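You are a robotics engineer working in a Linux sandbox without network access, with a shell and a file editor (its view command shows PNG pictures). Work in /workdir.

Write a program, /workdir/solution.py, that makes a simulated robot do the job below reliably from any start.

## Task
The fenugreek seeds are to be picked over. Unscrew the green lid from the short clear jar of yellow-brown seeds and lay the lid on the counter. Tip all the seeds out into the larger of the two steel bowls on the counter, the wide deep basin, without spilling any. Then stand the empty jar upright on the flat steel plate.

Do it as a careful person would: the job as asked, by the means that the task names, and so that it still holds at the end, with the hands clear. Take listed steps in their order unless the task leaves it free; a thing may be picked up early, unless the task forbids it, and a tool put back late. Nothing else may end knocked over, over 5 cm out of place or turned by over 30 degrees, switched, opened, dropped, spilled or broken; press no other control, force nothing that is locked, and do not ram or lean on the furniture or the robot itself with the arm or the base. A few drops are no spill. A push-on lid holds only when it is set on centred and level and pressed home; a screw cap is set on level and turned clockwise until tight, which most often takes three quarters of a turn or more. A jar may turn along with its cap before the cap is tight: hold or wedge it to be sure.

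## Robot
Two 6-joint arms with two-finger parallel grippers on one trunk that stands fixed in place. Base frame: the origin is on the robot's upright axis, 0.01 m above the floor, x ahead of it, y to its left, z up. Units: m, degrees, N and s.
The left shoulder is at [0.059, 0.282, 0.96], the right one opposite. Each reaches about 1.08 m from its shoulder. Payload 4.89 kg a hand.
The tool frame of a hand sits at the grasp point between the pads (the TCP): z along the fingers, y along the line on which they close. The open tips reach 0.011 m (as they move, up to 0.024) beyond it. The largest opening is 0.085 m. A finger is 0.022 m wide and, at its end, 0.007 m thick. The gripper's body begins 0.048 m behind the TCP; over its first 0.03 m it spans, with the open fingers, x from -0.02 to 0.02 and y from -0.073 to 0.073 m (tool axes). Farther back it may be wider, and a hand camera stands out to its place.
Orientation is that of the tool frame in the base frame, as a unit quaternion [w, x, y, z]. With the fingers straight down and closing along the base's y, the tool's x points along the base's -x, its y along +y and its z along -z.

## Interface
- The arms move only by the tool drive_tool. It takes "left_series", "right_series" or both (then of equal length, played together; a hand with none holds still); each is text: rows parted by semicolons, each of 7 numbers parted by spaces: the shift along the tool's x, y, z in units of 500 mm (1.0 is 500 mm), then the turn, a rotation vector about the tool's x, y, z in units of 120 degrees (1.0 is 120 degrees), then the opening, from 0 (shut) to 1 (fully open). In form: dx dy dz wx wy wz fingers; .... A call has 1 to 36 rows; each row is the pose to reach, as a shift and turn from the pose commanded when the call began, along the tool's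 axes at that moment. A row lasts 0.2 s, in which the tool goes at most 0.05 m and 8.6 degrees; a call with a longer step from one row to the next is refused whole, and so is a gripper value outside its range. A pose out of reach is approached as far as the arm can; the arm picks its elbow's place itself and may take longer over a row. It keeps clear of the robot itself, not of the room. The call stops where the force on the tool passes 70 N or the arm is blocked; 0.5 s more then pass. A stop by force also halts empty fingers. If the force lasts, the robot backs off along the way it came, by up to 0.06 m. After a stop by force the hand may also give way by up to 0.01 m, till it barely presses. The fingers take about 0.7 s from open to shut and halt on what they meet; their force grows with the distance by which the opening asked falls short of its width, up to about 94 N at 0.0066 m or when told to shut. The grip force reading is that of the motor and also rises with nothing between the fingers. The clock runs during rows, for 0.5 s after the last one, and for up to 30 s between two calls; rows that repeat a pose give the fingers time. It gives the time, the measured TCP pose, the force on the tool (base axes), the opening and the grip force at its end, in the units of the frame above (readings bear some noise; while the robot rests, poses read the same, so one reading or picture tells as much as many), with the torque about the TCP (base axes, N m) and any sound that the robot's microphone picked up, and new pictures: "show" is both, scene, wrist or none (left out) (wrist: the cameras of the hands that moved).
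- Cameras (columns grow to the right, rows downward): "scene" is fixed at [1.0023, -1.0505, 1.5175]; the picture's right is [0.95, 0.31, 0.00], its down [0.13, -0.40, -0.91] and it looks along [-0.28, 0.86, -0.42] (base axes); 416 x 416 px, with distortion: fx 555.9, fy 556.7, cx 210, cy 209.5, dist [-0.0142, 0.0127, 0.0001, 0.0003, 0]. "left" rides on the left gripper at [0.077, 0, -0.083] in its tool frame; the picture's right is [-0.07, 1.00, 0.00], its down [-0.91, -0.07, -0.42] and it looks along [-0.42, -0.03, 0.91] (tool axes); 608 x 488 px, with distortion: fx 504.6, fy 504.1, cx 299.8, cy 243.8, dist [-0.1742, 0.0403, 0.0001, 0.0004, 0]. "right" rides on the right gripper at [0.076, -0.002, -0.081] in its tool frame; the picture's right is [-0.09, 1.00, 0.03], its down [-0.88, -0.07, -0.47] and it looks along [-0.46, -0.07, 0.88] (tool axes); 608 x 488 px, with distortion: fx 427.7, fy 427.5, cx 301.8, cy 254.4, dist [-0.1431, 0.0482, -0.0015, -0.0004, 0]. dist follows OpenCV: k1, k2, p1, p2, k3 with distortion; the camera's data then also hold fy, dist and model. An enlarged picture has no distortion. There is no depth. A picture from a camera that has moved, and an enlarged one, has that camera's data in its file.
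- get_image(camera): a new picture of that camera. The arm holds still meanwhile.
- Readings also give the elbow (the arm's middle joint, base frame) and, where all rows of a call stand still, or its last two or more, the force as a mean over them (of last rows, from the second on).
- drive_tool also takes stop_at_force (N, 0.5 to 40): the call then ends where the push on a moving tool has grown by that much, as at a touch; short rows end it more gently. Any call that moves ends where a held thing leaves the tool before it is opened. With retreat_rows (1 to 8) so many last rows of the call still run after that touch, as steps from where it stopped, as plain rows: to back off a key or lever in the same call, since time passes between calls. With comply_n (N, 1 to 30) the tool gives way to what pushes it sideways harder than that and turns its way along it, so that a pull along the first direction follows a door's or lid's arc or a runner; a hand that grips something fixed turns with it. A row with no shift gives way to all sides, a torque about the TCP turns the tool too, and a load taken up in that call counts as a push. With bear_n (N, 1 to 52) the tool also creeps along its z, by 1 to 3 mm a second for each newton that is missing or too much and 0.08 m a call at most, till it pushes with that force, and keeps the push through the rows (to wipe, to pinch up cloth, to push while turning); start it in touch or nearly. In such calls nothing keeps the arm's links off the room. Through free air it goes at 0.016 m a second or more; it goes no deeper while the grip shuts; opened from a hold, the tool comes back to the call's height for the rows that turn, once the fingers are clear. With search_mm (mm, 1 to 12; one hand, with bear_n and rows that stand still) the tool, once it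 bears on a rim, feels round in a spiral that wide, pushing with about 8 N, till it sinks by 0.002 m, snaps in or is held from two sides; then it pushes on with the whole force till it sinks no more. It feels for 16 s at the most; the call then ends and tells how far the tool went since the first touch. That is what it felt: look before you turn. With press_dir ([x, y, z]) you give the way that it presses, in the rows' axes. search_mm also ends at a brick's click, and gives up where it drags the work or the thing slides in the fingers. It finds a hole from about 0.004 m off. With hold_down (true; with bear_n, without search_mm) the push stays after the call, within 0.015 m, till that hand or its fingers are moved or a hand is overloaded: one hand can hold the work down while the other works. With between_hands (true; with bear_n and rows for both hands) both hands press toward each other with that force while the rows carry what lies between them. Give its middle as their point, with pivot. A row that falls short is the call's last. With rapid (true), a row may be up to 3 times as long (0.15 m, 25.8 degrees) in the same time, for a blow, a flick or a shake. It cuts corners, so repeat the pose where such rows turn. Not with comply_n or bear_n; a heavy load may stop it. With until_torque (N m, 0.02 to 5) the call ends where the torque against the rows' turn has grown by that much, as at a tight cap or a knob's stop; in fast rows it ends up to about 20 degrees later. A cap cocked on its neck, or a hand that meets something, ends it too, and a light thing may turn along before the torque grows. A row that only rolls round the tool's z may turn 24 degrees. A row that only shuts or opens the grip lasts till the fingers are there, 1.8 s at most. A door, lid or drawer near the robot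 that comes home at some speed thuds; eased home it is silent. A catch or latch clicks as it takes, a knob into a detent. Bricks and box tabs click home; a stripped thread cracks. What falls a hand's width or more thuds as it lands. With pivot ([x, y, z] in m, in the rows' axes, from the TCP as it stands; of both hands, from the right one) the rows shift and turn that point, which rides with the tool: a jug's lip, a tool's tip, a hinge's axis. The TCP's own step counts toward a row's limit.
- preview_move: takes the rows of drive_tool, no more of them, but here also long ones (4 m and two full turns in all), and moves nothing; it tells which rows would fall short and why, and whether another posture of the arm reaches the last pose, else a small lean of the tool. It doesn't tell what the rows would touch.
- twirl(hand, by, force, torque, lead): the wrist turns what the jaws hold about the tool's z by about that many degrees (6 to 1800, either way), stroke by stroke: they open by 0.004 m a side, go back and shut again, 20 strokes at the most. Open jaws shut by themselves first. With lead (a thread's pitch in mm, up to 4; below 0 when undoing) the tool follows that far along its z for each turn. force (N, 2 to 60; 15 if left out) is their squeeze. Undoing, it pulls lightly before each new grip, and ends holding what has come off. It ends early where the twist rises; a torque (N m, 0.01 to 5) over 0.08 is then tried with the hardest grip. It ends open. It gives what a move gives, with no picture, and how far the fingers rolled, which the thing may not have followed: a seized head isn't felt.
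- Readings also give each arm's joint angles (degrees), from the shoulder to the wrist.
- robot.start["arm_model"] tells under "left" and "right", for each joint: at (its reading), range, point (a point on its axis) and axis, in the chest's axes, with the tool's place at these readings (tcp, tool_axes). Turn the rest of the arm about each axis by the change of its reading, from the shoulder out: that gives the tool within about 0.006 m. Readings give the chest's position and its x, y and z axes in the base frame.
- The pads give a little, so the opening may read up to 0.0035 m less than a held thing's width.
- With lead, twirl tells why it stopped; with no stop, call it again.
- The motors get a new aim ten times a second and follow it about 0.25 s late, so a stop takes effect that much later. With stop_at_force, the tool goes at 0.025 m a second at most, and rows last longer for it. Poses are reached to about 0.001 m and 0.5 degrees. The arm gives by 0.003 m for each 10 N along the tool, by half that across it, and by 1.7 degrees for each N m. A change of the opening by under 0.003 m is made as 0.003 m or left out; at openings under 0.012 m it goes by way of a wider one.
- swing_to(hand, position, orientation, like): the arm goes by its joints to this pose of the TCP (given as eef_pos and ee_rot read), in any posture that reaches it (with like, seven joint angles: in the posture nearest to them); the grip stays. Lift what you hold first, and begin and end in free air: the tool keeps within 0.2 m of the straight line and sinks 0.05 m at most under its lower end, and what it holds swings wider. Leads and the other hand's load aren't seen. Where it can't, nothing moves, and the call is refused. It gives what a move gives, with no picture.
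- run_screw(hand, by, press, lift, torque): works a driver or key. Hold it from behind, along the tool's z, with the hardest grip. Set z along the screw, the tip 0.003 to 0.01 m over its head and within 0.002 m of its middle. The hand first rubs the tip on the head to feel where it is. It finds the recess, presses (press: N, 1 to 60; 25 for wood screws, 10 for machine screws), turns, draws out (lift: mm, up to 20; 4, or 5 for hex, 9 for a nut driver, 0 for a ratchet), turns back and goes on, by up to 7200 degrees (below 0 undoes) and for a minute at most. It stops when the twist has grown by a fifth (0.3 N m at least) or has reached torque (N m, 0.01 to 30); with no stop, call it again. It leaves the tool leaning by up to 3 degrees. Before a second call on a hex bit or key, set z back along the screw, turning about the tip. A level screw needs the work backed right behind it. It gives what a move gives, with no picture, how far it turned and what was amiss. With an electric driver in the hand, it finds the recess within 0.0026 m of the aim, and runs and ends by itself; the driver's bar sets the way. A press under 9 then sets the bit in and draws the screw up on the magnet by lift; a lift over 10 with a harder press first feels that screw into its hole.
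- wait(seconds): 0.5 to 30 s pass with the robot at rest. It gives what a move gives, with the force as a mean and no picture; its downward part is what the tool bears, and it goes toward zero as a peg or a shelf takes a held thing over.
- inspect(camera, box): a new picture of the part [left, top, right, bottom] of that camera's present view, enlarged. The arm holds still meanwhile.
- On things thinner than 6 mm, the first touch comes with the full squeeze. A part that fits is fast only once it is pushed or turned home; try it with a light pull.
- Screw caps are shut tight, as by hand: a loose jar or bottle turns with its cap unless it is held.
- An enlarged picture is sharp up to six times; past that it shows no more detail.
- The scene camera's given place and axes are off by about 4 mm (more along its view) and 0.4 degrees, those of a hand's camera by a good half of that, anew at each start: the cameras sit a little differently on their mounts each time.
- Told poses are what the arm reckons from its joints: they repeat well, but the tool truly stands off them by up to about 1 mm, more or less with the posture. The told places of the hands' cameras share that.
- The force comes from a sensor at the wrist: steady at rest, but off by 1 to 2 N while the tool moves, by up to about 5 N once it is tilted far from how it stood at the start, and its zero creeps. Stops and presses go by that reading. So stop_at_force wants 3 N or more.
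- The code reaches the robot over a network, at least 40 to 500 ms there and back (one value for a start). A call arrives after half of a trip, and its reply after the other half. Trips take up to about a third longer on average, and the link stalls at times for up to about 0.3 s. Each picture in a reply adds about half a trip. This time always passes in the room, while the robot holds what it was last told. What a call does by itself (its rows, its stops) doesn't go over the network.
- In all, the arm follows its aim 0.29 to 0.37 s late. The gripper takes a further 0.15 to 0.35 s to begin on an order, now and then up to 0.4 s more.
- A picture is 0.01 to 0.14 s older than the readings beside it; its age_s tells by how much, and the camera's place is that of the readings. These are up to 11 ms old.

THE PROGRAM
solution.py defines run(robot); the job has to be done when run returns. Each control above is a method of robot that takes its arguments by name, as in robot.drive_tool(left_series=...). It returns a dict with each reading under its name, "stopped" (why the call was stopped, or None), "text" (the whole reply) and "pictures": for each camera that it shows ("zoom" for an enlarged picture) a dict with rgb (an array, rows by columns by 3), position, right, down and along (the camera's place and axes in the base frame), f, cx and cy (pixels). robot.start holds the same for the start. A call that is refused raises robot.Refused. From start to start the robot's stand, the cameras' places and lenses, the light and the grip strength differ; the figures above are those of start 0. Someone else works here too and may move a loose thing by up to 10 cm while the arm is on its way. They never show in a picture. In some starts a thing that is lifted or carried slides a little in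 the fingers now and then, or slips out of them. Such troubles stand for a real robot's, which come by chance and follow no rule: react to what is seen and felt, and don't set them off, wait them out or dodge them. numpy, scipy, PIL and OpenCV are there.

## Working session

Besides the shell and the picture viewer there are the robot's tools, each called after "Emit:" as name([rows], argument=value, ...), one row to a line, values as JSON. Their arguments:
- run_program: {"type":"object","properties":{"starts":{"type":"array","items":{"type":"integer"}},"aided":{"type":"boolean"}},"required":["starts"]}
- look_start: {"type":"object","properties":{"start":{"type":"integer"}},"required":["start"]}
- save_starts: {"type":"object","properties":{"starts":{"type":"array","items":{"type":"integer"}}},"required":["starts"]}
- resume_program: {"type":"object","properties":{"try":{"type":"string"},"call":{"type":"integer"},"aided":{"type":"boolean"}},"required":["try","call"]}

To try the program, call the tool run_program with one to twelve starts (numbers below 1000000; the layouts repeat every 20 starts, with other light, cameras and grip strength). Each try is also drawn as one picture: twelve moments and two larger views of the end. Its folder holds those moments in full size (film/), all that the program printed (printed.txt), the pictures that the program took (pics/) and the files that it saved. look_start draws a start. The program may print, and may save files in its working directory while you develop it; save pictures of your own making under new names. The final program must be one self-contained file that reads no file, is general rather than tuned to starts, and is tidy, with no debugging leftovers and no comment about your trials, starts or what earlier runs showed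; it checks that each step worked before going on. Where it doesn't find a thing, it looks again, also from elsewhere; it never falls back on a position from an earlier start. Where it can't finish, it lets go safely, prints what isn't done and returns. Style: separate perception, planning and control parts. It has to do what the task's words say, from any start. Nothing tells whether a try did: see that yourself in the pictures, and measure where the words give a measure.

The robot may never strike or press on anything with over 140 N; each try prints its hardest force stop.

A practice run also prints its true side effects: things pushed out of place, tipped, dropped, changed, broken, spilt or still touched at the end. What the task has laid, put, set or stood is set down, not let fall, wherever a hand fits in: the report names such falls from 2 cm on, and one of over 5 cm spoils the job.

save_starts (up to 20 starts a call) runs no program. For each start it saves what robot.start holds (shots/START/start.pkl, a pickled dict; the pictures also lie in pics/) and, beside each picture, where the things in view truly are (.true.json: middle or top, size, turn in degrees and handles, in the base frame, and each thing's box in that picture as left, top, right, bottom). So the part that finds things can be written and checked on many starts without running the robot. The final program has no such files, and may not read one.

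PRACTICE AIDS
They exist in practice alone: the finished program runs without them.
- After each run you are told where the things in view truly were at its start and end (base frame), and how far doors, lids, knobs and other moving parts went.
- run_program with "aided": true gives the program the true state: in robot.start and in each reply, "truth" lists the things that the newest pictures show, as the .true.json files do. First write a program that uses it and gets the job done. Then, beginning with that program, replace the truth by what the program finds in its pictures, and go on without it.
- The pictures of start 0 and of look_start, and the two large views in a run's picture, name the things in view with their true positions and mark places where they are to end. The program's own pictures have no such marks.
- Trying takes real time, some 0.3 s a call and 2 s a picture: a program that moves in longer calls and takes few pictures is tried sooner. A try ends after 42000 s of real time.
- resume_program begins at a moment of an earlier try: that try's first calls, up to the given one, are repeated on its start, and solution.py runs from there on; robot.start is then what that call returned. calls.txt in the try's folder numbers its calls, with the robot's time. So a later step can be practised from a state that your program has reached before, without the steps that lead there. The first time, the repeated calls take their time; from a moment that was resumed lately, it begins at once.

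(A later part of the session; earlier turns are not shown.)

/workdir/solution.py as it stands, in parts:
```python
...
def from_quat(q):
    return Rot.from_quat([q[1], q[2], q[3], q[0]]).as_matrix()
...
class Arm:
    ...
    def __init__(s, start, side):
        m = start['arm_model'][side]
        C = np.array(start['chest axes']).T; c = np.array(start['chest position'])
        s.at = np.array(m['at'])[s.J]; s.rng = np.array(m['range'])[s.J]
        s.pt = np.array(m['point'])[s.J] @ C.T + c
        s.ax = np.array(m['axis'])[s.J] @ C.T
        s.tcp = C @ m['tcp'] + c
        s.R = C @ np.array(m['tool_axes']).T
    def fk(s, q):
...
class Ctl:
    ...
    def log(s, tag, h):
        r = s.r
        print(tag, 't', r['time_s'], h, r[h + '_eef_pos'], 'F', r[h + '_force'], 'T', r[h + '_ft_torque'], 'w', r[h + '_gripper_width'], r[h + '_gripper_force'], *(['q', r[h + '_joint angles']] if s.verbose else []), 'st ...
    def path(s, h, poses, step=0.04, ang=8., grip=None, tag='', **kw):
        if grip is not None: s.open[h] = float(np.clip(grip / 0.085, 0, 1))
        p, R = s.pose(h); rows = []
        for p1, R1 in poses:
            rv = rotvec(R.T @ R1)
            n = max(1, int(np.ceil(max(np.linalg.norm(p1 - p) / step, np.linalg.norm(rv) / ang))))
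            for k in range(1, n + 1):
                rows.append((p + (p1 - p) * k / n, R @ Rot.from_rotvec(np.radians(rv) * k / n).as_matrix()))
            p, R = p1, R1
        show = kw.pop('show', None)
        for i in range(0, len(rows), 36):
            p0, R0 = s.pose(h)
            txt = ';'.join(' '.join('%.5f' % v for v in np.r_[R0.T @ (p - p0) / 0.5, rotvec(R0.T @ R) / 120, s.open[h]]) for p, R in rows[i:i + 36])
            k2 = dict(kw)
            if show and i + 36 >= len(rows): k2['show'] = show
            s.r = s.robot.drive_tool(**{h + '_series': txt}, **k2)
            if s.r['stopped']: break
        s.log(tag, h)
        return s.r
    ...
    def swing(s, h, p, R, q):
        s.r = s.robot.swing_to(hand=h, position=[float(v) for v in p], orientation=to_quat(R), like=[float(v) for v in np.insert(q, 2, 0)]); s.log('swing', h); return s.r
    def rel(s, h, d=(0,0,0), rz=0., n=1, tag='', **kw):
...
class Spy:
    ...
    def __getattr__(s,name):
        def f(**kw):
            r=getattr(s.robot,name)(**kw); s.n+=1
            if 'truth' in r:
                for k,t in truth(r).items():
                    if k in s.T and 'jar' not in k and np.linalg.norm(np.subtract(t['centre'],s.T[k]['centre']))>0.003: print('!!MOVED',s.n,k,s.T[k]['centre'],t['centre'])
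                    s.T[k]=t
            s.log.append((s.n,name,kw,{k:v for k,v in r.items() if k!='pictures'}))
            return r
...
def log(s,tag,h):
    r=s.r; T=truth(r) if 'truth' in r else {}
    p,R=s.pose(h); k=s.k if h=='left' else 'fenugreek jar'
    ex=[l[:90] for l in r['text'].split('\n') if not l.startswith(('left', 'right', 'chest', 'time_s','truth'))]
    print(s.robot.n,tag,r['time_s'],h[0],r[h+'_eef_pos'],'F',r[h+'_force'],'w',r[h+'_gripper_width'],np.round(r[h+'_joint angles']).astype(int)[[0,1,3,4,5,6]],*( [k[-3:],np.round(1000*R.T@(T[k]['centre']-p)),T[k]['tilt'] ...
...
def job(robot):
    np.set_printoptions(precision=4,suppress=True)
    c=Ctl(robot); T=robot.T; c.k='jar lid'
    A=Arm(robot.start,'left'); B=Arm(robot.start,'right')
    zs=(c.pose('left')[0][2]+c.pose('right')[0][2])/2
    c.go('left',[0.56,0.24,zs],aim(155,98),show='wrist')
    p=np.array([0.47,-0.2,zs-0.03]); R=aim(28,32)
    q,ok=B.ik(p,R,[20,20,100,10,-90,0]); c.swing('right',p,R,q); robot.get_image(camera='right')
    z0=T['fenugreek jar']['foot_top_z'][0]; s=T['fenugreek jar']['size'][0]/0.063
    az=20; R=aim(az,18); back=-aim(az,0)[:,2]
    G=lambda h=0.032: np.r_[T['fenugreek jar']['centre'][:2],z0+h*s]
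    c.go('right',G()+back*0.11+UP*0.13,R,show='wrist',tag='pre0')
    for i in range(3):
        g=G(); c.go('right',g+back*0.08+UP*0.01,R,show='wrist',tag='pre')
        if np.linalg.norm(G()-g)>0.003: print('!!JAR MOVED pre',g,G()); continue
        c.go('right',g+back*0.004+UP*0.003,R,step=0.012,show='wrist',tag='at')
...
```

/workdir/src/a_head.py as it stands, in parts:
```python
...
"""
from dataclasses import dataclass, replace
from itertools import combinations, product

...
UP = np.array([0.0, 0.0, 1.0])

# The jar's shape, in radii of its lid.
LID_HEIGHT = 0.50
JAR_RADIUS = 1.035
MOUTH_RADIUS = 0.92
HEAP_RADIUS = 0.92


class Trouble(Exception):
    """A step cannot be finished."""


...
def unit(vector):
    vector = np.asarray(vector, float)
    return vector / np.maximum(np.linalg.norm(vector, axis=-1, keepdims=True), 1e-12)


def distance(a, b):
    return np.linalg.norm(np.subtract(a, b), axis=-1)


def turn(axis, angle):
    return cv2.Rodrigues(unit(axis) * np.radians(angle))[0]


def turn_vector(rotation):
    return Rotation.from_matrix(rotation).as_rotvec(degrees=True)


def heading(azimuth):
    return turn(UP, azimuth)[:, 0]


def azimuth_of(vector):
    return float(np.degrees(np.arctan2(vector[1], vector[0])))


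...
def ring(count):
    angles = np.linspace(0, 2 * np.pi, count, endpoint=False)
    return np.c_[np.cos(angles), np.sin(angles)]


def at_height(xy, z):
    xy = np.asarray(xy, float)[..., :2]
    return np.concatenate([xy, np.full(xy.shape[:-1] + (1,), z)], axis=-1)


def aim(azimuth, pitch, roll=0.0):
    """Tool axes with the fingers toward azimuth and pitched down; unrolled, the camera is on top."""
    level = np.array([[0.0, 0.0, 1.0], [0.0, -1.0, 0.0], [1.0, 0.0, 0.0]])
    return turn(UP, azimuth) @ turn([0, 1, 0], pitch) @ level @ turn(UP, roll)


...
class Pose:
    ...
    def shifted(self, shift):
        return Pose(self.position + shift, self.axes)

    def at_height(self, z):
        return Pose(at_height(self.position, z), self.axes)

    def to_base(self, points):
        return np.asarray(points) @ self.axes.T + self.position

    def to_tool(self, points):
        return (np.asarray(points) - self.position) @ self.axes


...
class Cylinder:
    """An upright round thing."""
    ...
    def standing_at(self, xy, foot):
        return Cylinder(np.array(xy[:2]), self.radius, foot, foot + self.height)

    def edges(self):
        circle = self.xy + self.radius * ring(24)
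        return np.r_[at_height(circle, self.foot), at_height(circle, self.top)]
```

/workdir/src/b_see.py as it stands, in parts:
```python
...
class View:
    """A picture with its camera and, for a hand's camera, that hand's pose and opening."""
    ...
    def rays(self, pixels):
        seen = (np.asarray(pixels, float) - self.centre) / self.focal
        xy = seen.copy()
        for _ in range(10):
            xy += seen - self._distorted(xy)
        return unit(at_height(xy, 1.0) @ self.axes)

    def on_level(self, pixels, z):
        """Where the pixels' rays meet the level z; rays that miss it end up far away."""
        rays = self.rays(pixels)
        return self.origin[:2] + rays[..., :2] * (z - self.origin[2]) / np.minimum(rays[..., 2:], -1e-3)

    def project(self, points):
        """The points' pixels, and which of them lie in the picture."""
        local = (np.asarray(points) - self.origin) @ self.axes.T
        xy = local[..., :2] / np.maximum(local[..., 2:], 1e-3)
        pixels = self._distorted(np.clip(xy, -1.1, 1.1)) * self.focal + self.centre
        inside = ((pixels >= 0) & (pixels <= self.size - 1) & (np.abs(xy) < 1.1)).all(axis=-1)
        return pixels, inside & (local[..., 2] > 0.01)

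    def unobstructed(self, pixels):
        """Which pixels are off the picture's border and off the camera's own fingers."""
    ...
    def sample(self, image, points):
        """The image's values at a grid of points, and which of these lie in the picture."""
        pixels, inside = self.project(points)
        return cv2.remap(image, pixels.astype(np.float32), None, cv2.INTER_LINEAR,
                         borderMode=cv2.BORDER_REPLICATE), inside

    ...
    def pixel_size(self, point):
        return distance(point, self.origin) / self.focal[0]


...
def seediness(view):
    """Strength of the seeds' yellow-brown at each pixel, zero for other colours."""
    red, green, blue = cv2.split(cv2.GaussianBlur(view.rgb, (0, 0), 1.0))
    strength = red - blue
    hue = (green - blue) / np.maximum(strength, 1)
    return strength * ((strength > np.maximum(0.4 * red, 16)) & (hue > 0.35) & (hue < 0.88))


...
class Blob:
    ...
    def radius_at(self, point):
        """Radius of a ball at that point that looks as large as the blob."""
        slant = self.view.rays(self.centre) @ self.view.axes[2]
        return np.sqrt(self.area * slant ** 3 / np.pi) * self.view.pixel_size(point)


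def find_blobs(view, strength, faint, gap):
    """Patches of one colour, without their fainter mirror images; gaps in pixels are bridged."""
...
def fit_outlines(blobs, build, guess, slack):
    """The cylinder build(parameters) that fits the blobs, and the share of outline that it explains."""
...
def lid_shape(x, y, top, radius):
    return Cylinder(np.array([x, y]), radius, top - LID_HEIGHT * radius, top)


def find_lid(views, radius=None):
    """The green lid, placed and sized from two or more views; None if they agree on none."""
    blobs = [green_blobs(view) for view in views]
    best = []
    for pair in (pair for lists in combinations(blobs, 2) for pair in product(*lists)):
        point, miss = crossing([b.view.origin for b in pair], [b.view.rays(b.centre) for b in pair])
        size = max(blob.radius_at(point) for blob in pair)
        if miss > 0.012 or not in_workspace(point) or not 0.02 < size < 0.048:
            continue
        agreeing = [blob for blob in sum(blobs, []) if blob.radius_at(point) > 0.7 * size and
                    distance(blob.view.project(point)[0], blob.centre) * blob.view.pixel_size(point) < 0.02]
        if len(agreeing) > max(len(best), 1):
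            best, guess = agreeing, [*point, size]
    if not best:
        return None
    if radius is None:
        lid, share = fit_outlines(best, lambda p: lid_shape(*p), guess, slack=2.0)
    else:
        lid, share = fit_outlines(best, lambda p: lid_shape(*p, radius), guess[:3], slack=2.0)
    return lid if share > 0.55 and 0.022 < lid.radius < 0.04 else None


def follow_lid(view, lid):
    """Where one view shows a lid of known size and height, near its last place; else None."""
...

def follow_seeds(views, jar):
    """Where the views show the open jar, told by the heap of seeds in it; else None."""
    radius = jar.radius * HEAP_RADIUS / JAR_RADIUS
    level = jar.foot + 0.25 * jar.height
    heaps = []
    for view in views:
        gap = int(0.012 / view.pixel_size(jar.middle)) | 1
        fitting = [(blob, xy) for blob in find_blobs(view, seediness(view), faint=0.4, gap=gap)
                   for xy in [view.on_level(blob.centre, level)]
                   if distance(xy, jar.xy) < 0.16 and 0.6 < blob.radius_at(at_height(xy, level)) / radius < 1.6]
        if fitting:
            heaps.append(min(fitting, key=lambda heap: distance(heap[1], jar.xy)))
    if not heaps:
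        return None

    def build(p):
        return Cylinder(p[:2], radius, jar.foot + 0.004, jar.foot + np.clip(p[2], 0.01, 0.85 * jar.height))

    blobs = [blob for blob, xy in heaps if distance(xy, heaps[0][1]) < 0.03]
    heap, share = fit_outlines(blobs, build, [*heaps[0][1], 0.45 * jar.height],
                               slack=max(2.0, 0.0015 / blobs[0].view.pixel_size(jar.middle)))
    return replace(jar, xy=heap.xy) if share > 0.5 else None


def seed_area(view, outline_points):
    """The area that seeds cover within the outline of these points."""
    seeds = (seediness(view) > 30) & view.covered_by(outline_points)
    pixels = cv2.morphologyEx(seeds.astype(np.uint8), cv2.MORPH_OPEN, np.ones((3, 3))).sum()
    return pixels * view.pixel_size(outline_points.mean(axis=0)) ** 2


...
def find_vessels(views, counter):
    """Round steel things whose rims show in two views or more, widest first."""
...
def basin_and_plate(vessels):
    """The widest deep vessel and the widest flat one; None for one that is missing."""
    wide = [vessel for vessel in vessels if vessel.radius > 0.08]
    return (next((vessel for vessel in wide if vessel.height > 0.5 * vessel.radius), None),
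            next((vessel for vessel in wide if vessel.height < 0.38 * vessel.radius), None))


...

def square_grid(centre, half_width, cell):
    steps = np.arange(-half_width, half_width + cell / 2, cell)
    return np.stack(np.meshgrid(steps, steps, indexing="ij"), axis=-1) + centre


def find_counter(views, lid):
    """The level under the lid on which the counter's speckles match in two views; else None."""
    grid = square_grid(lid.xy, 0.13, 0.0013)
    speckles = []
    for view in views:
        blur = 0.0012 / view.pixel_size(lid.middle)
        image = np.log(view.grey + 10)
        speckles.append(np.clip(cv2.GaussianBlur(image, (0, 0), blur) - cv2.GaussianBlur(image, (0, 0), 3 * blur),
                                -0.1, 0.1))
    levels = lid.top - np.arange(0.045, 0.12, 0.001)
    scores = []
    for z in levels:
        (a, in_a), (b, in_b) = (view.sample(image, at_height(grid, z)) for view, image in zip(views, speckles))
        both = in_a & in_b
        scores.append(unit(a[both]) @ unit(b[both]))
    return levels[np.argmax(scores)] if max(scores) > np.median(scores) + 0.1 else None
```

```bash
cd /workdir && python - <<'EOF'
s=open('src/a_head.py').read()
s=s.replace("from dataclasses import dataclass, replace\n","from collections import namedtuple\nfrom contextlib import suppress\nfrom dataclasses import dataclass, replace\n")
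s=s.replace('''# The jar's shape, in radii of its lid.
LID_HEIGHT = 0.50
JAR_RADIUS = 1.035
MOUTH_RADIUS = 0.92
HEAP_RADIUS = 0.92
''','''# The jar's proportions: the first four in radii of its lid, the others in radii of the jar.
LID_HEIGHT = 0.50
LID_THICKNESS = 0.10
CLOSED_HEIGHT = 2.35
JAR_RADIUS = 1.035
MOUTH_RADIUS = 0.89
HEAP_RADIUS = 0.89
''')
s=s.replace('''    """A step cannot be finished."""
''','''    """A step did not work out."""


def require(value, complaint):
    if not value:
        raise Trouble(complaint)
    return value
''')
s=s.replace('''    def edges(self):''','''    def gap_to(self, points):
        """How far the points lie from the cylinder, which counts as solid down to the floor."""
        beside = np.maximum(distance(points[..., :2], self.xy) - self.radius, 0)
        return np.hypot(beside, np.maximum(points[..., 2] - self.top, 0))

    def edges(self):''')
open('src/a_head.py','w').write(s)

s=open('src/b_see.py').read()
s=s.replace('''def find_lid(views, radius=None):''','''def jar_under(lid, counter):
    return Cylinder(lid.xy, JAR_RADIUS * lid.radius, counter, lid.top - LID_THICKNESS * lid.radius)


def find_lid(views):''')
s=s.replace('''    if radius is None:
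        lid, share = fit_outlines(best, lambda p: lid_shape(*p), guess, slack=2.0)
    else:
        lid, share = fit_outlines(best, lambda p: lid_shape(*p, radius), guess[:3], slack=2.0)
''','''    lid, share = fit_outlines(best, lambda p: lid_shape(*p), guess, slack=2.0)
''')
a=s.index('def follow_seeds'); b=s.index('def seed_area')
s=s[:a]+'''def clear_of(places, radius, others):
    """At which places a thing of that radius could stand without overlapping the others."""
    return np.all([distance(places, other.xy) > other.radius + radius for other in others], axis=0)


def follow_seeds(view, jar, others):
    """Where one view shows the open jar, told by the heap of seeds in it; else None."""
    radius = HEAP_RADIUS * jar.radius
    level = jar.foot + 0.25 * jar.height
    pixel = view.pixel_size(jar.middle)

    def build(p):
        return Cylinder(p[:2], radius, jar.foot + 0.004, jar.foot + np.clip(p[2], 0.01, 0.85 * jar.height))

    blobs = find_blobs(view, seediness(view), faint=0.4, gap=int(0.012 / pixel) | 1)
    for blob in sorted(blobs, key=lambda blob: -blob.area):
        xy = view.on_level(blob.centre, level)
        size = blob.radius_at(at_height(xy, level)) / radius
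        if distance(xy, jar.xy) < 0.16 and 0.6 < size < 1.6 and clear_of(xy, 0.0, others):
            heap, share = fit_outlines([blob], build, [*xy, 0.45 * jar.height], slack=max(2.0, 0.0015 / pixel))
            if share > 0.5:
                return replace(jar, xy=heap.xy)
    return None


def follow_glass(view, jar, others, reach):
    """Where the faint lines of an upright clear jar's mouth, foot and sides show best; else None."""
    image = cv2.GaussianBlur(np.log(view.grey + 25), (0, 0), 1.0)
    slope = cv2.Sobel(image, cv2.CV_32F, 1, 0) + 1j * cv2.Sobel(image, cv2.CV_32F, 0, 1)
    # Squared as complex numbers, the slopes on both sides of a thin line add up.
    grain = ndimage.gaussian_filter(slope ** 2, 2.0) / (ndimage.gaussian_filter(np.abs(slope) ** 2, 2.0) + 3e-4)

    circle = jar.radius * ring(48)
    side = jar.radius * heading(azimuth_of(jar.middle - view.origin) + 90)
    walls = [sign * side + z * UP for sign in (1, -1) for z in np.linspace(jar.foot, jar.top, 14)[1:-1]]
    outline = np.r_[at_height(MOUTH_RADIUS * circle, jar.top), at_height(0.97 * circle, jar.foot + 0.003), walls]
    along = np.r_[unit(np.cross(UP, outline[:-len(walls)])), [UP] * len(walls)]

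    places = square_grid(jar.xy, reach, 0.0015).reshape(-1, 2)
    points = at_height(places, 0.0)[:, None] + outline
    pixels, inside = view.project(points)
    tangents = unit(view.project(points + 0.001 * along)[0] - pixels) @ [1, 1j]
    columns, rows = np.moveaxis(np.rint(pixels * inside[..., None]).astype(int), -1, 0)
    agreement = -(grain[rows, columns] * tangents.conj() ** 2).real * inside
    scores = agreement.mean(axis=1) * clear_of(places, jar.radius / 2, others)
    return replace(jar, xy=places[scores.argmax()]) if scores.max() > 0.33 else None


def follow_jar(view, jar, others):
    """Where one view shows the open jar, full or empty, upright near its last place; else None."""
    full = follow_seeds(view, jar, others)
    if full:
        return follow_glass(view, full, others, reach=0.015) or full
    return follow_glass(view, jar, others, reach=0.11)


def slide_in_hand(before, after):
    """How far the seeds are seen to have shifted between two pictures of the hand that holds their jar."""
    finder = cv2.ORB_create(1000, fastThreshold=8)
    (old, old_looks), (new, new_looks) = (
        finder.detectAndCompute(cv2.convertScaleAbs(view.grey), (seediness(view) > 0).astype(np.uint8) * 255)
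        for view in (before, after))
    matches = cv2.BFMatcher(cv2.NORM_HAMMING, crossCheck=True).match(old_looks, new_looks) if old and new else []
    if len(matches) < 30:
        return 0.0
    sources = np.array([old[match.queryIdx].pt for match in matches])
    targets = np.array([new[match.trainIdx].pt for match in matches])
    warp, agreeing = cv2.estimateAffinePartial2D(sources, targets, ransacReprojThreshold=4)
    if warp is None or agreeing.sum() < 30:
        return 0.0
    middle, growth = sources.mean(axis=0), np.linalg.norm(warp[:, 0])
    shift = distance(before.rays(warp @ [*middle, 1]) / growth, before.rays(middle))
    return shift * distance(before.origin, before.tool.position)


'''+s[b:]
a=s.index('def square_grid'); b=s.index('def find_counter')
grid=s[a:b]
s=s[:a]+'''def find_bare_places(views, jar):
    """Places near the jar with nothing but counter for a hand's width all round."""
    cell = 0.005
    points = at_height(square_grid(jar.xy, 0.32, cell), jar.foot)
    around = np.abs(distance(points[..., :2], jar.xy) - 0.08) < 0.03
    bare = np.zeros(around.shape, bool)
    for view in views:
        window = int(0.014 / view.pixel_size(jar.middle)) | 1
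        smooth = cv2.medianBlur(cv2.convertScaleAbs(view.rgb), window)
        colour, seen = view.sample(np.log(smooth + np.float32(25)), points)
        seen &= view.unobstructed(view.project(points)[0])
        if (seen & around).any():
            change = colour - np.median(colour[seen & around], axis=0)
            bare |= seen & (np.abs(change.mean(axis=-1)) < 0.45) & (np.ptp(change, axis=-1) < 0.15)
    room = ndimage.distance_transform_edt(np.pad(bare, 1))[1:-1, 1:-1] * cell
    return points[room > 0.06, :2]


@dataclass
class Things:
    """What is known of the counter and of the things on it."""
    counter: float
    lid: Cylinder
    jar: Cylinder
    basin: Cylinder
    plate: Cylinder
    others: list
    bare_places: np.ndarray

    @property
    def closed(self):
        return self.lid.foot > self.jar.middle[2]

    def besides(self, *excluded):
        """The other things on the counter; a lid on the jar counts as a part of it."""
        standing = [self.jar, self.basin, self.plate, *self.others] + ([] if self.closed else [self.lid])
        return [thing for thing in standing if thing not in excluded]

    def note_lid(self, lid):
        self.lid = lid
        if self.closed:
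            self.jar = jar_under(lid, self.counter)


def find_things(hand_views, scene_view, known):
    """The things as the views show them. The counter and an opened jar stay as they were known."""
    views = [*hand_views, scene_view]
    lid = find_lid(views)
    if lid is None:
        return None
    counter = known.counter if known else lid.top - CLOSED_HEIGHT * lid.radius
    if lid.foot < counter + lid.radius:
        lid, jar = lid.standing_at(lid.xy, counter), known.jar
    else:
        jar = jar_under(lid, counter)
    vessels = find_vessels(views, counter)
    basin, plate = basin_and_plate(vessels)
    if basin is None or plate is None:
        return None
    others = [vessel for vessel in vessels if vessel not in (basin, plate)]
    return Things(counter, lid, jar, basin, plate, others, find_bare_places(hand_views, jar))


'''
open('src/b_see.py','w').write(s)
s=open('src/a_head.py').read()
s=s.replace("def at_height(xy, z):",grid+"def at_height(xy, z):",1)
open('src/a_head.py','w').write(s)
EOF
cat > src/c_plan.py <<'EOF'
# ======================================================================================
# Planning
# ======================================================================================

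# Joint angles near which the arms' postures lie.
FROM_ABOVE = (20, 30, 80, 110, 90, -70)
WRIST_LOW = (10, 35, 100, 190, 70, 130)
WRIST_HIGH = (20, 20, 100, 10, -90, 0)

# Balls that cover an open hand with its camera: centre in the tool frame, and radius.
HAND_BALLS = np.array([
    [0, 0.048, 0, 0.014], [0, 0.054, -0.03, 0.018], [0, 0.052, -0.06, 0.023],
    [0, -0.048, 0, 0.014], [0, -0.054, -0.03, 0.018], [0, -0.052, -0.06, 0.023],
    [0.08, 0, -0.1, 0.025], [-0.04, 0, -0.104, 0.028],
    [0, 0, -0.1, 0.045], [0, 0, -0.15, 0.045], [0, 0, -0.2, 0.045], [0, 0, -0.25, 0.06]])
WRIST_RADIUS = 0.065
MARGIN = 0.005
TRUNK = Cylinder(np.zeros(2), 0.13, 0.0, 2.0)

# How far the fingertips reach beyond the TCP when shut, and when they hold the lid.
SHUT_REACH = 0.024
HOLDING_REACH = 0.0185

TOP_AZIMUTH = 30
HOLD_PITCH = 18
CARRY_PITCH = 35
HALF_STROKE = 40

# The hand's roll and pitch, its height over the basin's rim, and the turn per row on the way there.
Stage = namedtuple("Stage", "roll pitch height swivel")
POUR_STAGES = [Stage(0, CARRY_PITCH, 0.08, 8), Stage(50, 25, 0.07, 6), Stage(105, 14, 0.07, 6),
               Stage(125, 9, 0.075, 2), Stage(150, 3, 0.10, 2), Stage(175, -3, 0.13, 2)]
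# How far the seeds fly on beyond the jar's lip.
THROW = 0.035


class Arm:
    """The kinematics of one arm."""
    JOINTS = [0, 1, 3, 4, 5, 6]

    def __init__(self, start, side):
        model = start["arm_model"][side]
        chest = Pose(np.array(start["chest position"]), np.array(start["chest axes"]).T)
        self.zero, limits, points, axes = (np.array(model[key], float)[self.JOINTS]
                                           for key in ("at", "range", "point", "axis"))
        self.lowest, self.highest = limits[:, 0] + [4, 4, 16, 4, 4, 4], limits[:, 1] - 4
        self.points, self.axes = chest.to_base(points), axes @ chest.axes.T
        self.tool = Pose(chest.to_base(model["tcp"]), chest.axes @ np.array(model["tool_axes"]).T)

    def forward(self, angles):
        """The tool's pose, and the joints' points and axes, at these angles."""
        moved, points, axes = Pose(np.zeros(3), np.eye(3)), [], []
        for point, axis, angle in zip(self.points, self.axes, angles - self.zero):
            points.append(moved.to_base(point))
            axes.append(moved.axes @ axis)
            rotation = turn(axes[-1], angle)
            moved = Pose(rotation @ (moved.position - points[-1]) + points[-1], rotation @ moved.axes)
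        return Pose(moved.to_base(self.tool.position), moved.axes @ self.tool.axes), np.array(points), np.array(axes)

    def solve(self, pose, posture):
        """Joint angles that reach the pose in that posture; None if there are none."""
        angles = np.array(posture, float)
        for _ in range(50):
            tool, points, axes = self.forward(angles)
            error = np.r_[pose.position - tool.position, 0.3 * np.radians(turn_vector(pose.axes @ tool.axes.T))]
            if np.linalg.norm(error) < 2e-4:
                return angles
            jacobian = np.r_[np.cross(axes, tool.position - points).T, 0.3 * axes.T]
            step = np.degrees(jacobian.T @ np.linalg.solve(jacobian @ jacobian.T + 1e-4 * np.eye(6), error))
            angles = np.clip(angles + step * 20 / max(20, np.abs(step).max()), self.lowest, self.highest)
        return None

    def fits(self, pose, posture, obstacles):
        """Whether the pose is in reach, with hand and wrist clear of the obstacles."""
        angles = self.solve(pose, posture)
        if angles is None:
            return False
        centres = np.r_[pose.to_base(HAND_BALLS[:, :3]), self.forward(angles)[1][3:5]]
        radii = np.r_[HAND_BALLS[:, 3], WRIST_RADIUS, WRIST_RADIUS]
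        return all((thing.gap_to(centres) > radii + MARGIN).all() for thing in [TRUNK, *obstacles])

    def first_fitting(self, plans, posture, obstacles):
        """The first list of poses that all fit; else None."""
        return next((plan for plan in plans if all(self.fits(pose, posture, obstacles) for pose in plan[::-1])), None)

    def carry_azimuth(self, xy):
        """The fingers' azimuth at that place that leaves the wrist well within its range."""
        way = xy - self.points[0, :2]
        offset = (self.points[4] - self.points[0]) @ self.axes[1]
        return azimuth_of(way) - np.degrees(np.arcsin(offset / np.linalg.norm(way))) - 14


def fanned(spread, step=5):
    """Offsets of up to spread either way, the smallest first."""
    return sorted(range(-spread, spread + 1, step), key=abs)


def from_above(xy, z, azimuth=TOP_AZIMUTH):
    return Pose(at_height(xy, z), aim(azimuth, 90))


def from_the_side(jar, azimuth, pitch, stations):
    """Poses that lie (back, up) from a grip round the jar's middle, and that grip."""
    grip = Pose(jar.middle + 0.001 * UP - 0.004 * heading(azimuth), aim(azimuth, pitch))
    return [grip.shifted(up * UP - back * heading(azimuth)) for back, up in stations] + [grip]


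def hover_height(things):
    return max(things.lid.top, things.jar.top, things.basin.top) + 0.06


def carry_height(things):
    return things.basin.top + POUR_STAGES[0].height


def lid_grip_height(foot):
    return foot + HOLDING_REACH + 0.001


def plan_lookouts(z):
    """Pairs of poses from which the left and the right hand overlook the counter."""
    return [(Pose(at_height(left, z), aim(*left_aim)), Pose(at_height(right, z - 0.03), aim(*right_aim)))
            for left, left_aim, right, right_aim in [((0.56, 0.24), (155, 98), (0.47, -0.20), (28, 32)),
                                                     ((0.58, 0.08), (170, 100), (0.47, -0.32), (25, 35)),
                                                     ((0.54, 0.36), (165, 102), (0.45, -0.10), (25, 30))]]


def plan_watch(things):
    """A pose for the right hand that shows the jar, the basin and the plate, out of the left's way."""
    return Pose(at_height(things.basin.xy - [0.19, 0.15], things.counter + 0.27), aim(35, 27))


def plan_free_places(things, azimuth, reach):
    """Bare places well off the other things and no nearer the counter's edge than the jar,
    those first that are nearest to the given side of the jar."""
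    jar, places = things.jar, things.bare_places
    places = places[clear_of(places, 0.08, things.besides(things.lid)) & (places[:, 0] > jar.xy[0])]
    require(len(places), "there is no free place on the counter")
    return places[np.argsort(distance(places, jar.xy + reach * heading(azimuth)[:2]))]


def plan_lid_place(things):
    return plan_free_places(things, azimuth=62, reach=0.145)[0]


def plan_lid_grip(arm, things):
    lid = things.lid
    plans = ([from_above(lid.xy, z, azimuth) for z in (hover_height(things), lid_grip_height(lid.foot))]
             for azimuth in range(TOP_AZIMUTH, TOP_AZIMUTH + 170, 10))
    return arm.first_fitting(plans, FROM_ABOVE, things.besides(things.jar if things.closed else lid))


def plan_hold(arm, things):
    """The right hand's way to the jar, low and flat enough to leave the lid to the left hand."""
    plans = (from_the_side(things.jar, TOP_AZIMUTH - 5 + offset, HOLD_PITCH, [(0.11, 0.06), (0.07, 0.005)])
             for offset in fanned(15))
    return arm.first_fitting(plans, WRIST_HIGH, things.besides(things.jar))


def plan_stroke(arm, grip, hold):
    """The first and last azimuth of an unscrewing stroke, which keeps off the holding fingers."""
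    middle = azimuth_of(hold.axes[:, 2])
    firsts = np.arange(middle - HALF_STROKE, middle + HALF_STROKE / 2, 2)
    reached = [first for first in firsts if arm.fits(Pose(grip.position, aim(first, 90)), FROM_ABOVE, [])]
    return require(reached, "the wrist has no room to turn the lid")[0], middle + HALF_STROKE


def plan_jar_grip(arm, things):
    azimuth = arm.carry_azimuth(things.jar.xy)
    plans = (from_the_side(things.jar, azimuth + offset, CARRY_PITCH, [(0.08, 0.2), (0.07, 0.05)])
             for offset in fanned(45))
    on_plate = distance(things.jar.xy, things.plate.xy) < things.plate.radius
    return arm.first_fitting(plans, WRIST_LOW, things.besides(things.jar, things.plate if on_plate else None))


def has_room(left_arm, right_arm, things):
    """Whether both hands can get at the jar from the side."""
    return plan_hold(right_arm, things) and plan_jar_grip(left_arm, things)


def plan_roomy_place(left_arm, right_arm, things):
    for xy in plan_free_places(things, azimuth=90, reach=0.1)[:400:20]:
        if has_room(left_arm, right_arm, replace(things, jar=replace(things.jar, xy=xy))):
            return xy
    raise Trouble("there is no place where the jar could be held")


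def plan_pour(arm, things, grip):
    """One pose for each stage, such that the seeds land in the basin's middle."""
    jar, basin = things.jar, things.basin
    mouth, axis = grip.to_tool(at_height(jar.xy, jar.top)), UP @ grip.axes

    def pose_at(stage, azimuth):
        axes = aim(azimuth, stage.pitch, stage.roll)
        outward = axes @ axis
        downhill = unit(outward * outward[2] - UP) if stage.roll else np.zeros(3)
        landing = axes @ mouth + MOUTH_RADIUS * jar.radius * downhill + THROW * outward
        return Pose(at_height(basin.xy - landing[:2], basin.top + stage.height), axes)

    plans = ([pose_at(stage, arm.carry_azimuth(basin.xy) + offset) for stage in POUR_STAGES] for offset in fanned(45))
    return arm.first_fitting(plans, WRIST_LOW, things.besides(jar))


def plan_set_down(arm, things):
    """The way to the plate's middle, or to as near it on its flat part as the arm can reach."""
    jar, plate = things.jar, things.plate
    inward = unit(arm.points[0, :2] - plate.xy)
    stations = [(0.13, carry_height(things) - jar.middle[2]), (0.05, 0.06), (0.0, 0.045)]
    choices = sorted(product(np.arange(0, 0.72 * plate.radius - jar.radius, 0.005), fanned(40, 10)),
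                     key=lambda choice: choice[0] / 0.005 + abs(choice[1]) / 5)
    plans = (from_the_side(jar.standing_at(plate.xy + short * inward, things.counter),
                           arm.carry_azimuth(plate.xy) + offset, CARRY_PITCH, stations) for short, offset in choices)
    return arm.first_fitting(plans, WRIST_LOW, things.besides(jar, plate))


EOF
cat > src/d_move.py <<'EOF'
# ======================================================================================
# Control
# ======================================================================================

FULL_OPENING = 0.085
ROWS_PER_CALL = 36


def interpolate(poses, step, swivel):
    """Poses that follow the first one through the others, at most step and swivel apart."""
    between = []
    for start, end in zip(poses, poses[1:]):
        shift, twist = end.position - start.position, turn_vector(start.axes.T @ end.axes)
        angle = np.linalg.norm(twist)
        count = int(max(np.linalg.norm(shift) / step, angle / swivel)) + 1
        between += [Pose(start.position + share * shift, start.axes @ turn(twist, share * angle))
                    for share in np.arange(1, count + 1) / count]
    return between


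class Link:
    """Calls the robot and keeps its latest readings."""

    def __init__(self, robot):
        self.robot, self.readings = robot, dict(robot.start)

    def call(self, control, **arguments):
        try:
            reply = getattr(self.robot, control)(**arguments)
        except self.robot.Refused as refusal:
            raise Trouble(f"the robot refused {control}: {refusal}") from refusal
        self.readings.update(reply)
        return reply

    def picture(self, camera):
        return self.call("get_image", camera=camera)["pictures"][camera]


class Hand:
    """One arm with its gripper and camera."""

    def __init__(self, link, side):
        self.link, self.side = link, side
        self.arm = Arm(link.readings, side)
        self.camera_error = np.zeros(3)
        self.asked_opening = FULL_OPENING
        self.taken_at, self.held_width = None, 0.0

    @property
    def pose(self):
        w, x, y, z = self.link.readings[f"{self.side}_ee_rot"]
        return Pose(np.array(self.link.readings[f"{self.side}_eef_pos"]), Rotation.from_quat([x, y, z, w]).as_matrix())

    @property
    def height(self):
        return self.pose.position[2]

    @property
    def width(self):
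        return self.link.readings[f"{self.side}_gripper_width"]

    def look(self):
        view = View(self.link.picture(self.side), self.pose, self.width)
        view.origin -= self.pose.axes @ self.camera_error
        return view

    def drive(self, *poses, step=0.03, swivel=8, **options):
        """Pass through the poses; tells why the robot stopped before their end, if it did."""
        path = interpolate([self.pose, *poses], step, swivel)
        stopped = None
        while path and not stopped:
            start = self.pose
            rows = [np.r_[start.to_tool(pose.position) / 0.5, turn_vector(start.axes.T @ pose.axes) / 120,
                          self.asked_opening / FULL_OPENING] for pose in path[:ROWS_PER_CALL]]
            series = "; ".join(" ".join(f"{value:.5f}" for value in row) for row in rows)
            stopped = self.link.call("drive_tool", **{f"{self.side}_series": series}, **options)["stopped"]
            path = path[ROWS_PER_CALL:]
        if self.taken_at and self.width < self.held_width - 0.01:
            self.taken_at = None
            raise Trouble(f"the {self.side} hand has lost what it held")
        return stopped

    def move(self, *poses, **options):
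        stopped = self.drive(*poses, **options)
        require(not stopped, stopped)
        require(distance(self.pose.position, poses[-1].position) < 0.01, f"the {self.side} hand fell short")

    def creep(self, *poses):
        """Move slowly, and give up at a touch."""
        self.move(*poses, step=0.005, stop_at_force=7)

    def swing(self, pose, posture):
        angles = self.arm.solve(pose, posture)
        require(angles is not None, f"a pose is out of the {self.side} arm's reach")
        x, y, z, w = Rotation.from_matrix(pose.axes).as_quat().tolist()
        stopped = self.link.call("swing_to", hand=self.side, position=pose.position.tolist(),
                                 orientation=[w, x, y, z], like=np.insert(angles, 2, 0.0).tolist())["stopped"]
        require(not stopped, stopped)

    def feel(self, z):
        """Go gently up or down to the height z; tells whether something resists on the way."""
        return bool(self.drive(self.pose.at_height(z), step=0.002, stop_at_force=4))

    def touch_down(self, expected, leeway):
        """Sink till the hand or its load bears on something, as a second push has to confirm."""
        if self.height > expected + leeway:
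            self.creep(self.pose.at_height(expected + leeway))
        before = np.inf
        while before - self.height > 0.002:
            before = self.height
            require(self.feel(expected - leeway), f"the {self.side} hand met nothing to bear on")

    def set_opening(self, width):
        self.asked_opening = min(width, FULL_OPENING)
        self.drive(self.pose)

    def grip(self, thing):
        self.set_opening(2 * thing.radius - 0.022)
        require(abs(self.width - 2 * thing.radius) < 0.008, f"the {self.side} hand missed its grip")
        self.taken_at, self.held_width = self.pose, self.width

    def release(self, width=FULL_OPENING):
        self.taken_at = None
        self.set_opening(width)

    def put_back(self, z):
        """Bring the load back, at the height z, to where it was taken from, and set it down."""
        home = self.taken_at
        if distance(self.pose.position[:2], home.position[:2]) > 0.01:
            self.drive(self.pose.at_height(z), home.at_height(z), step=0.02)
        if self.height > home.position[2] + 0.004:
            self.feel(home.position[2] - 0.02)

    def withdraw(self, z):
        """Back off along the fingers, then rise to the height z, if the hand is below it."""
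        if self.height < z:
            back = self.pose.shifted(-0.08 * self.pose.axes[:, 2])
            inward = unit(at_height(self.arm.points[0] - back.position, 0.0))
            self.drive(back, step=0.015)
            self.drive(back.shifted(0.05 * inward).at_height(max(z, self.height)))


EOF
cat > src/e_job.py <<'EOF'
# ======================================================================================
# The job
# ======================================================================================

ATTEMPTS = 7
THREAD_PITCH = 0.004


class Job:
    """The steps of the job. Each one looks, acts and checks, and raises Trouble if it fails."""

    def __init__(self, robot):
        self.link = Link(robot)
        self.left, self.right = Hand(self.link, "left"), Hand(self.link, "right")
        self.lookouts = plan_lookouts((self.left.height + self.right.height) / 2)
        self.things = None
        self.carrying_jar = False

    def survey(self):
        """Find the things with all three cameras, from other lookouts if need be."""
        for left_pose, right_pose in self.lookouts:
            self.left.swing(left_pose, FROM_ABOVE)
            self.right.swing(right_pose, WRIST_HIGH)
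            found = find_things([self.left.look(), self.right.look()], View(self.link.picture("scene")), self.things)
            if found:
                self.things = found
                return
        raise Trouble("the lid, the basin and the plate were not all found")

    def sight(self, follow, *arguments):
        """What follow makes of the left hand's view, else of the right hand's."""
        return follow(self.left.look(), *arguments) or follow(self.right.look(), *arguments)

    def let_go(self):
        """Set down what is held, open both hands and take them clear."""
        things = self.things
        if things is None:
            return
        if self.left.taken_at:
            with suppress(Trouble):
                self.left.put_back(carry_height(things) if self.carrying_jar else hover_height(things))
        if self.carrying_jar:
            things.jar = things.jar.standing_at(self.left.pose.position, things.counter)
            self.carrying_jar = False
        for hand, clearance in ((self.left, 0.2), (self.right, 0.16)):
            with suppress(Trouble):
                hand.release()
                hand.withdraw(things.counter + clearance)

    # ---- The lid ----

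    def remove_lid(self):
        if self.things.closed:
            self.measure_heights()
            self.centre_over_lid()
            if not has_room(self.left.arm, self.right.arm, self.things):
                self.shift_jar()
                self.centre_over_lid()
            self.grip_lid()
            self.hold_jar()
            self.unscrew()
        else:
            self.centre_over_lid()
            self.grip_lid()
            self.left.move(self.left.pose.at_height(hover_height(self.things)), step=0.015)
        self.lay_lid()

    def sight_lid(self, azimuth=TOP_AZIMUTH):
        """Hover over the lid and note where it is seen from there."""
        things = self.things
        self.left.move(from_above(things.lid.xy, hover_height(things), azimuth))
        seen = follow_lid(self.left.look(), things.lid)
        require(seen and distance(seen.xy, things.lid.xy) < 0.03, "the lid is not where it was")
        things.note_lid(seen)
        return seen.xy

    def measure_heights(self):
        """Feel the counter and the lid's top with the shut fingertips."""
        things = self.things
        self.sight_lid()
        self.left.set_opening(0.0)
        top = self.feel_height(things.lid.xy, things.lid.top)
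        things.counter = self.feel_height(plan_lid_place(things), top - CLOSED_HEIGHT * things.lid.radius)
        things.note_lid(lid_shape(*things.lid.xy, top, things.lid.radius))
        self.left.release()

    def feel_height(self, xy, expected):
        above = from_above(xy, hover_height(self.things))
        self.left.move(above)
        self.left.touch_down(expected + SHUT_REACH, leeway=0.012)
        height = self.left.height - SHUT_REACH
        self.left.move(above)
        return height

    def centre_over_lid(self):
        """Look from opposite sides, which cancels and reveals the error in the camera's mounting."""
        first, opposite, last = (self.sight_lid(TOP_AZIMUTH + offset) for offset in (0, 174, 0))
        require(distance(first, last) < 0.003, "the lid has moved")
        self.things.note_lid(replace(self.things.lid, xy=(last + opposite) / 2))
        self.left.camera_error += at_height((last - opposite) / 2, 0.0) @ self.left.pose.axes

    def grip_lid(self):
        above, grip = require(plan_lid_grip(self.left.arm, self.things), "the lid cannot be reached")
        self.left.move(above)
        self.left.creep(grip)
        seen = follow_lid(self.left.look(), self.things.lid)
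        require(seen and distance(seen.xy, grip.position[:2]) < 0.006, "the lid is not between the fingers")
        self.left.grip(self.things.lid)

    def shift_jar(self):
        """Carry the closed jar by its lid, just over the counter, to where there is room to hold it."""
        things = self.things
        place = plan_roomy_place(self.left.arm, self.right.arm, things)
        self.grip_lid()
        grip = self.left.pose
        lifted = grip.shifted(0.015 * UP)
        self.left.move(lifted, step=0.005)
        self.left.creep(lifted.shifted(at_height(place - things.lid.xy, 0.0)))
        self.left.touch_down(grip.position[2], leeway=0.015)
        self.left.release()
        self.left.move(self.left.pose.at_height(hover_height(things)), step=0.015)
        things.note_lid(replace(things.lid, xy=place))

    def hold_jar(self):
        high, *approach = require(plan_hold(self.right.arm, self.things), "the jar cannot be held")
        self.right.move(high)
        self.right.creep(*approach)
        self.right.grip(self.things.jar)

    def unscrew(self):
        """Turn the lid stroke by stroke, till it follows a gentle pull."""
        lid, left = self.things.lid, self.left
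        first, last = plan_stroke(left.arm, left.pose, self.right.pose)

        def pose_at(azimuth, turned):
            return from_above(lid.xy, lid_grip_height(lid.foot) + THREAD_PITCH * min(turned / 360, 1), azimuth)

        for turned in np.arange(0, 3 * 360, last - first):
            left.release(left.width + 0.012)
            left.move(pose_at(first, turned))
            left.grip(lid)
            end = pose_at(last, turned + last - first)
            left.move(end)
            if turned > 120:
                if not left.feel(left.height + 0.025):
                    return
                left.move(end, step=0.003)
        raise Trouble("the lid does not come off")

    def lay_lid(self):
        things = self.things
        place = plan_lid_place(things)
        self.left.move(Pose(at_height(place, self.left.height), self.left.pose.axes), step=0.02)
        self.left.touch_down(lid_grip_height(things.counter), leeway=0.015)
        things.note_lid(things.lid.standing_at(place, things.counter))
        self.let_go()
        seen = self.sight(follow_lid, things.lid)
        require(seen and distance(seen.xy, place) < 0.03, "the lid does not lie where it was put")
        things.note_lid(seen)

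    # ---- The jar ----

    def sight_jar(self, leeway):
        things = self.things
        seen = require(self.sight(follow_jar, things.jar, things.besides(things.jar, things.plate)),
                       "the jar is not seen standing upright")
        if distance(seen.xy, things.jar.xy) > leeway:
            things.jar = seen
            raise Trouble("the jar is not where it was")

    def take_jar(self):
        """Grip the open jar from the side and lift it; gives the hand's view of it before the lift."""
        things, left = self.things, self.left
        self.right.move(plan_watch(things))
        high, near, grip = require(plan_jar_grip(left.arm, things), "the jar cannot be reached")
        left.swing(high, WRIST_LOW)
        self.sight_jar(leeway=0.02)
        left.move(near)
        self.sight_jar(leeway=0.009)
        left.creep(grip)
        left.grip(things.jar)
        self.carrying_jar = True
        view = left.look()
        left.move(grip.at_height(carry_height(things)), step=0.012)
        return view

    def carry_to(self, name, plan, stations):
        """Follow the plan's first stations, anew if the named vessel has moved; gives the other poses."""
        things = self.things
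        for _ in range(ATTEMPTS):
            vessel = getattr(things, name)
            poses = require(plan(), f"the {name} cannot be reached")
            for pose in poses[:stations]:
                self.left.move(pose, step=0.02)
                seen = require(self.sight(follow_vessel, vessel), f"the {name} is not seen")
                if distance(seen.xy, vessel.xy) > 0.015:
                    break
            else:
                return poses[stations:]
            setattr(things, name, seen)
            self.left.move(poses[0], step=0.02)
        raise Trouble(f"the {name} does not stay in one place")

    def pour_seeds(self):
        things, left = self.things, self.left
        gripped = self.take_jar()
        outline = gripped.tool.to_tool(things.jar.edges())
        poses = self.carry_to("basin", lambda: plan_pour(left.arm, things, gripped.tool), stations=1)
        require(slide_in_hand(gripped, left.look()) < 0.015, "the jar has slid too far in the fingers")
        way_back = []
        try:
            for pose, stage in zip(poses, POUR_STAGES[1:]):
                way_back.insert(0, left.pose)
                left.move(pose, swivel=stage.swivel)
            self.shake_out(outline)
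        finally:
            left.move(*way_back)
        require(seed_area(self.right.look(), things.basin.edges()) > 3e-4, "no seeds are seen in the basin")

    def shake_out(self, outline):
        """Rock the upturned jar, which has this outline in the hand, for as long as seeds show in it."""
        upturned = self.left.pose
        rocked = [Pose(upturned.position, upturned.axes @ turn(UP, angle)) for angle in (-20, 20, -20, 20, 0)]
        for _ in range(ATTEMPTS):
            if seed_area(self.left.look(), self.left.pose.to_base(outline)) < 2e-6:
                return
            self.left.move(*rocked)
        raise Trouble("seeds are left in the jar")

    def stand_jar(self):
        things, left = self.things, self.left
        if not self.carrying_jar:
            self.take_jar()
        above, down = self.carry_to("plate", lambda: plan_set_down(left.arm, things), stations=2)
        left.creep(above)
        left.touch_down(down.position[2], leeway=0.03)
        self.left.release()
        self.let_go()
        self.sight_jar(leeway=0.04)


def run(robot):
    job = Job(robot)
    steps = [(job.remove_lid, "unscrewing the lid and laying it on the counter"),
             (job.pour_seeds, "tipping the seeds into the basin"),
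             (job.stand_jar, "standing the jar on the plate")]
    for _ in range(ATTEMPTS):
        try:
            job.survey()
            while steps:
                step, description = steps[0]
                step()
                print(f"Done: {description}.")
                del steps[0]
            return
        except Trouble as trouble:
            print(f"Trouble: {trouble}.")
            job.let_go()
    for _, description in steps:
        print(f"Not done: {description}.")
EOF
sed -i 's/        things.note_lid(things.lid.standing_at(place, things.counter))/        self.left.release()\n&/' src/e_job.py
cat > dev/spy.py <<'EOF'


# ---------------- development wrapper ----------------
import pickle, contextlib, traceback, inspect as _insp, time as _time
def _truth(r):
    t=r.get('truth') or []
    return {x['name']: x for x in (t['things'] if isinstance(t, dict) else t)}
class Spy:
    hook=None
    def __init__(s, robot):
        s.robot=robot; s.start=robot.start; s.Refused=robot.Refused; s.T=_truth(robot.start); s.n=0; s.log=[]; s.f=open('log.txt','w'); s.job=None
    def __getattr__(s,name):
        def f(**kw):
            st=[x for x in _insp.stack(0)]
            names=[x.function for x in st if x.function not in('f','call','drive','<genexpr>','picture','run','_run')][:4]
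            for x in st:
                if isinstance(x.frame.f_locals.get('self'),Job): s.job=x.frame.f_locals['self']
            names=[n for n in names if hasattr(Job,n) or hasattr(Hand,n)]
            if Spy.hook: 
                r=Spy.hook(s,name,kw,names)
            else: r=None
            r=r or getattr(s.robot,name)(**kw); s.n+=1
            new=_truth(r)
            for k,t in new.items():
                if k in s.T and 'jar' not in k and 'centre' in t and np.linalg.norm(np.subtract(t['centre'],s.T[k]['centre']))>0.003: print('!!MOVED',s.n,k,s.T[k]['centre'],t['centre'])
                s.T[k]=t
            s.log.append((s.n,name,kw,{k:v for k,v in r.items() if k!='pictures'}))
            h=kw.get('hand') or ('left' if 'left_series' in kw else 'right' if 'right_series' in kw else None)
            if h:
                print(s.n,'<'.join(names[:3]),r['time_s'],h[0],r[h+'_eef_pos'],'F',r[h+'_force'],'w',r[h+'_gripper_width'],np.round(r[h+'_joint angles']).astype(int)[[0,1,3,4,5,6]],(r['stopped'] or '')[:17] if 'as was asked' in (r['stopped'] or '') else r['stopped'] or '',file=s.f,flush=True)
            else: print(s.n,'<'.join(names[:3]),kw.get('camera'),s.errors(),file=s.f,flush=True)
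            return {k:v for k,v in r.items() if k!='truth'}
        return f
    def errors(s):
        th=s.job and s.job.things; out=''
        for a,k in (('lid','jar lid'),('jar','fenugreek jar')):
            if th and k in s.T:
                c=getattr(th,a); t=s.T[k]; out+=' %s %s'%(a,np.round(1000*(np.r_[c.xy,c.foot,c.top]-np.r_[t['centre'][:2],t['foot_top_z']]),1))
        return out
_run=run
def run(robot):
    np.set_printoptions(suppress=True)
    spy=Spy(robot)
    try:
        if 'prepare' in globals(): prepare(spy)
        _run(spy)
    except Exception: print('!!'+traceback.format_exc()[-700:])
    pickle.dump(spy.log,open('log.pkl','wb'))
EOF
cat > dev/build.sh <<'EOF'
#!/bin/bash
# usage: build.sh [extra dev files...]
cd /workdir && cat src/[a-e]_*.py "$@" > solution.py && python -c "import solution" && wc -l solution.py; rm -rf __pycache__
EOF
chmod +x dev/build.sh; dev/build.sh dev/spy.py; python -m pyflakes solution.py 2>&1 | head
```

```text
1249 solution.py
python3.13: No module named pyflakes
```

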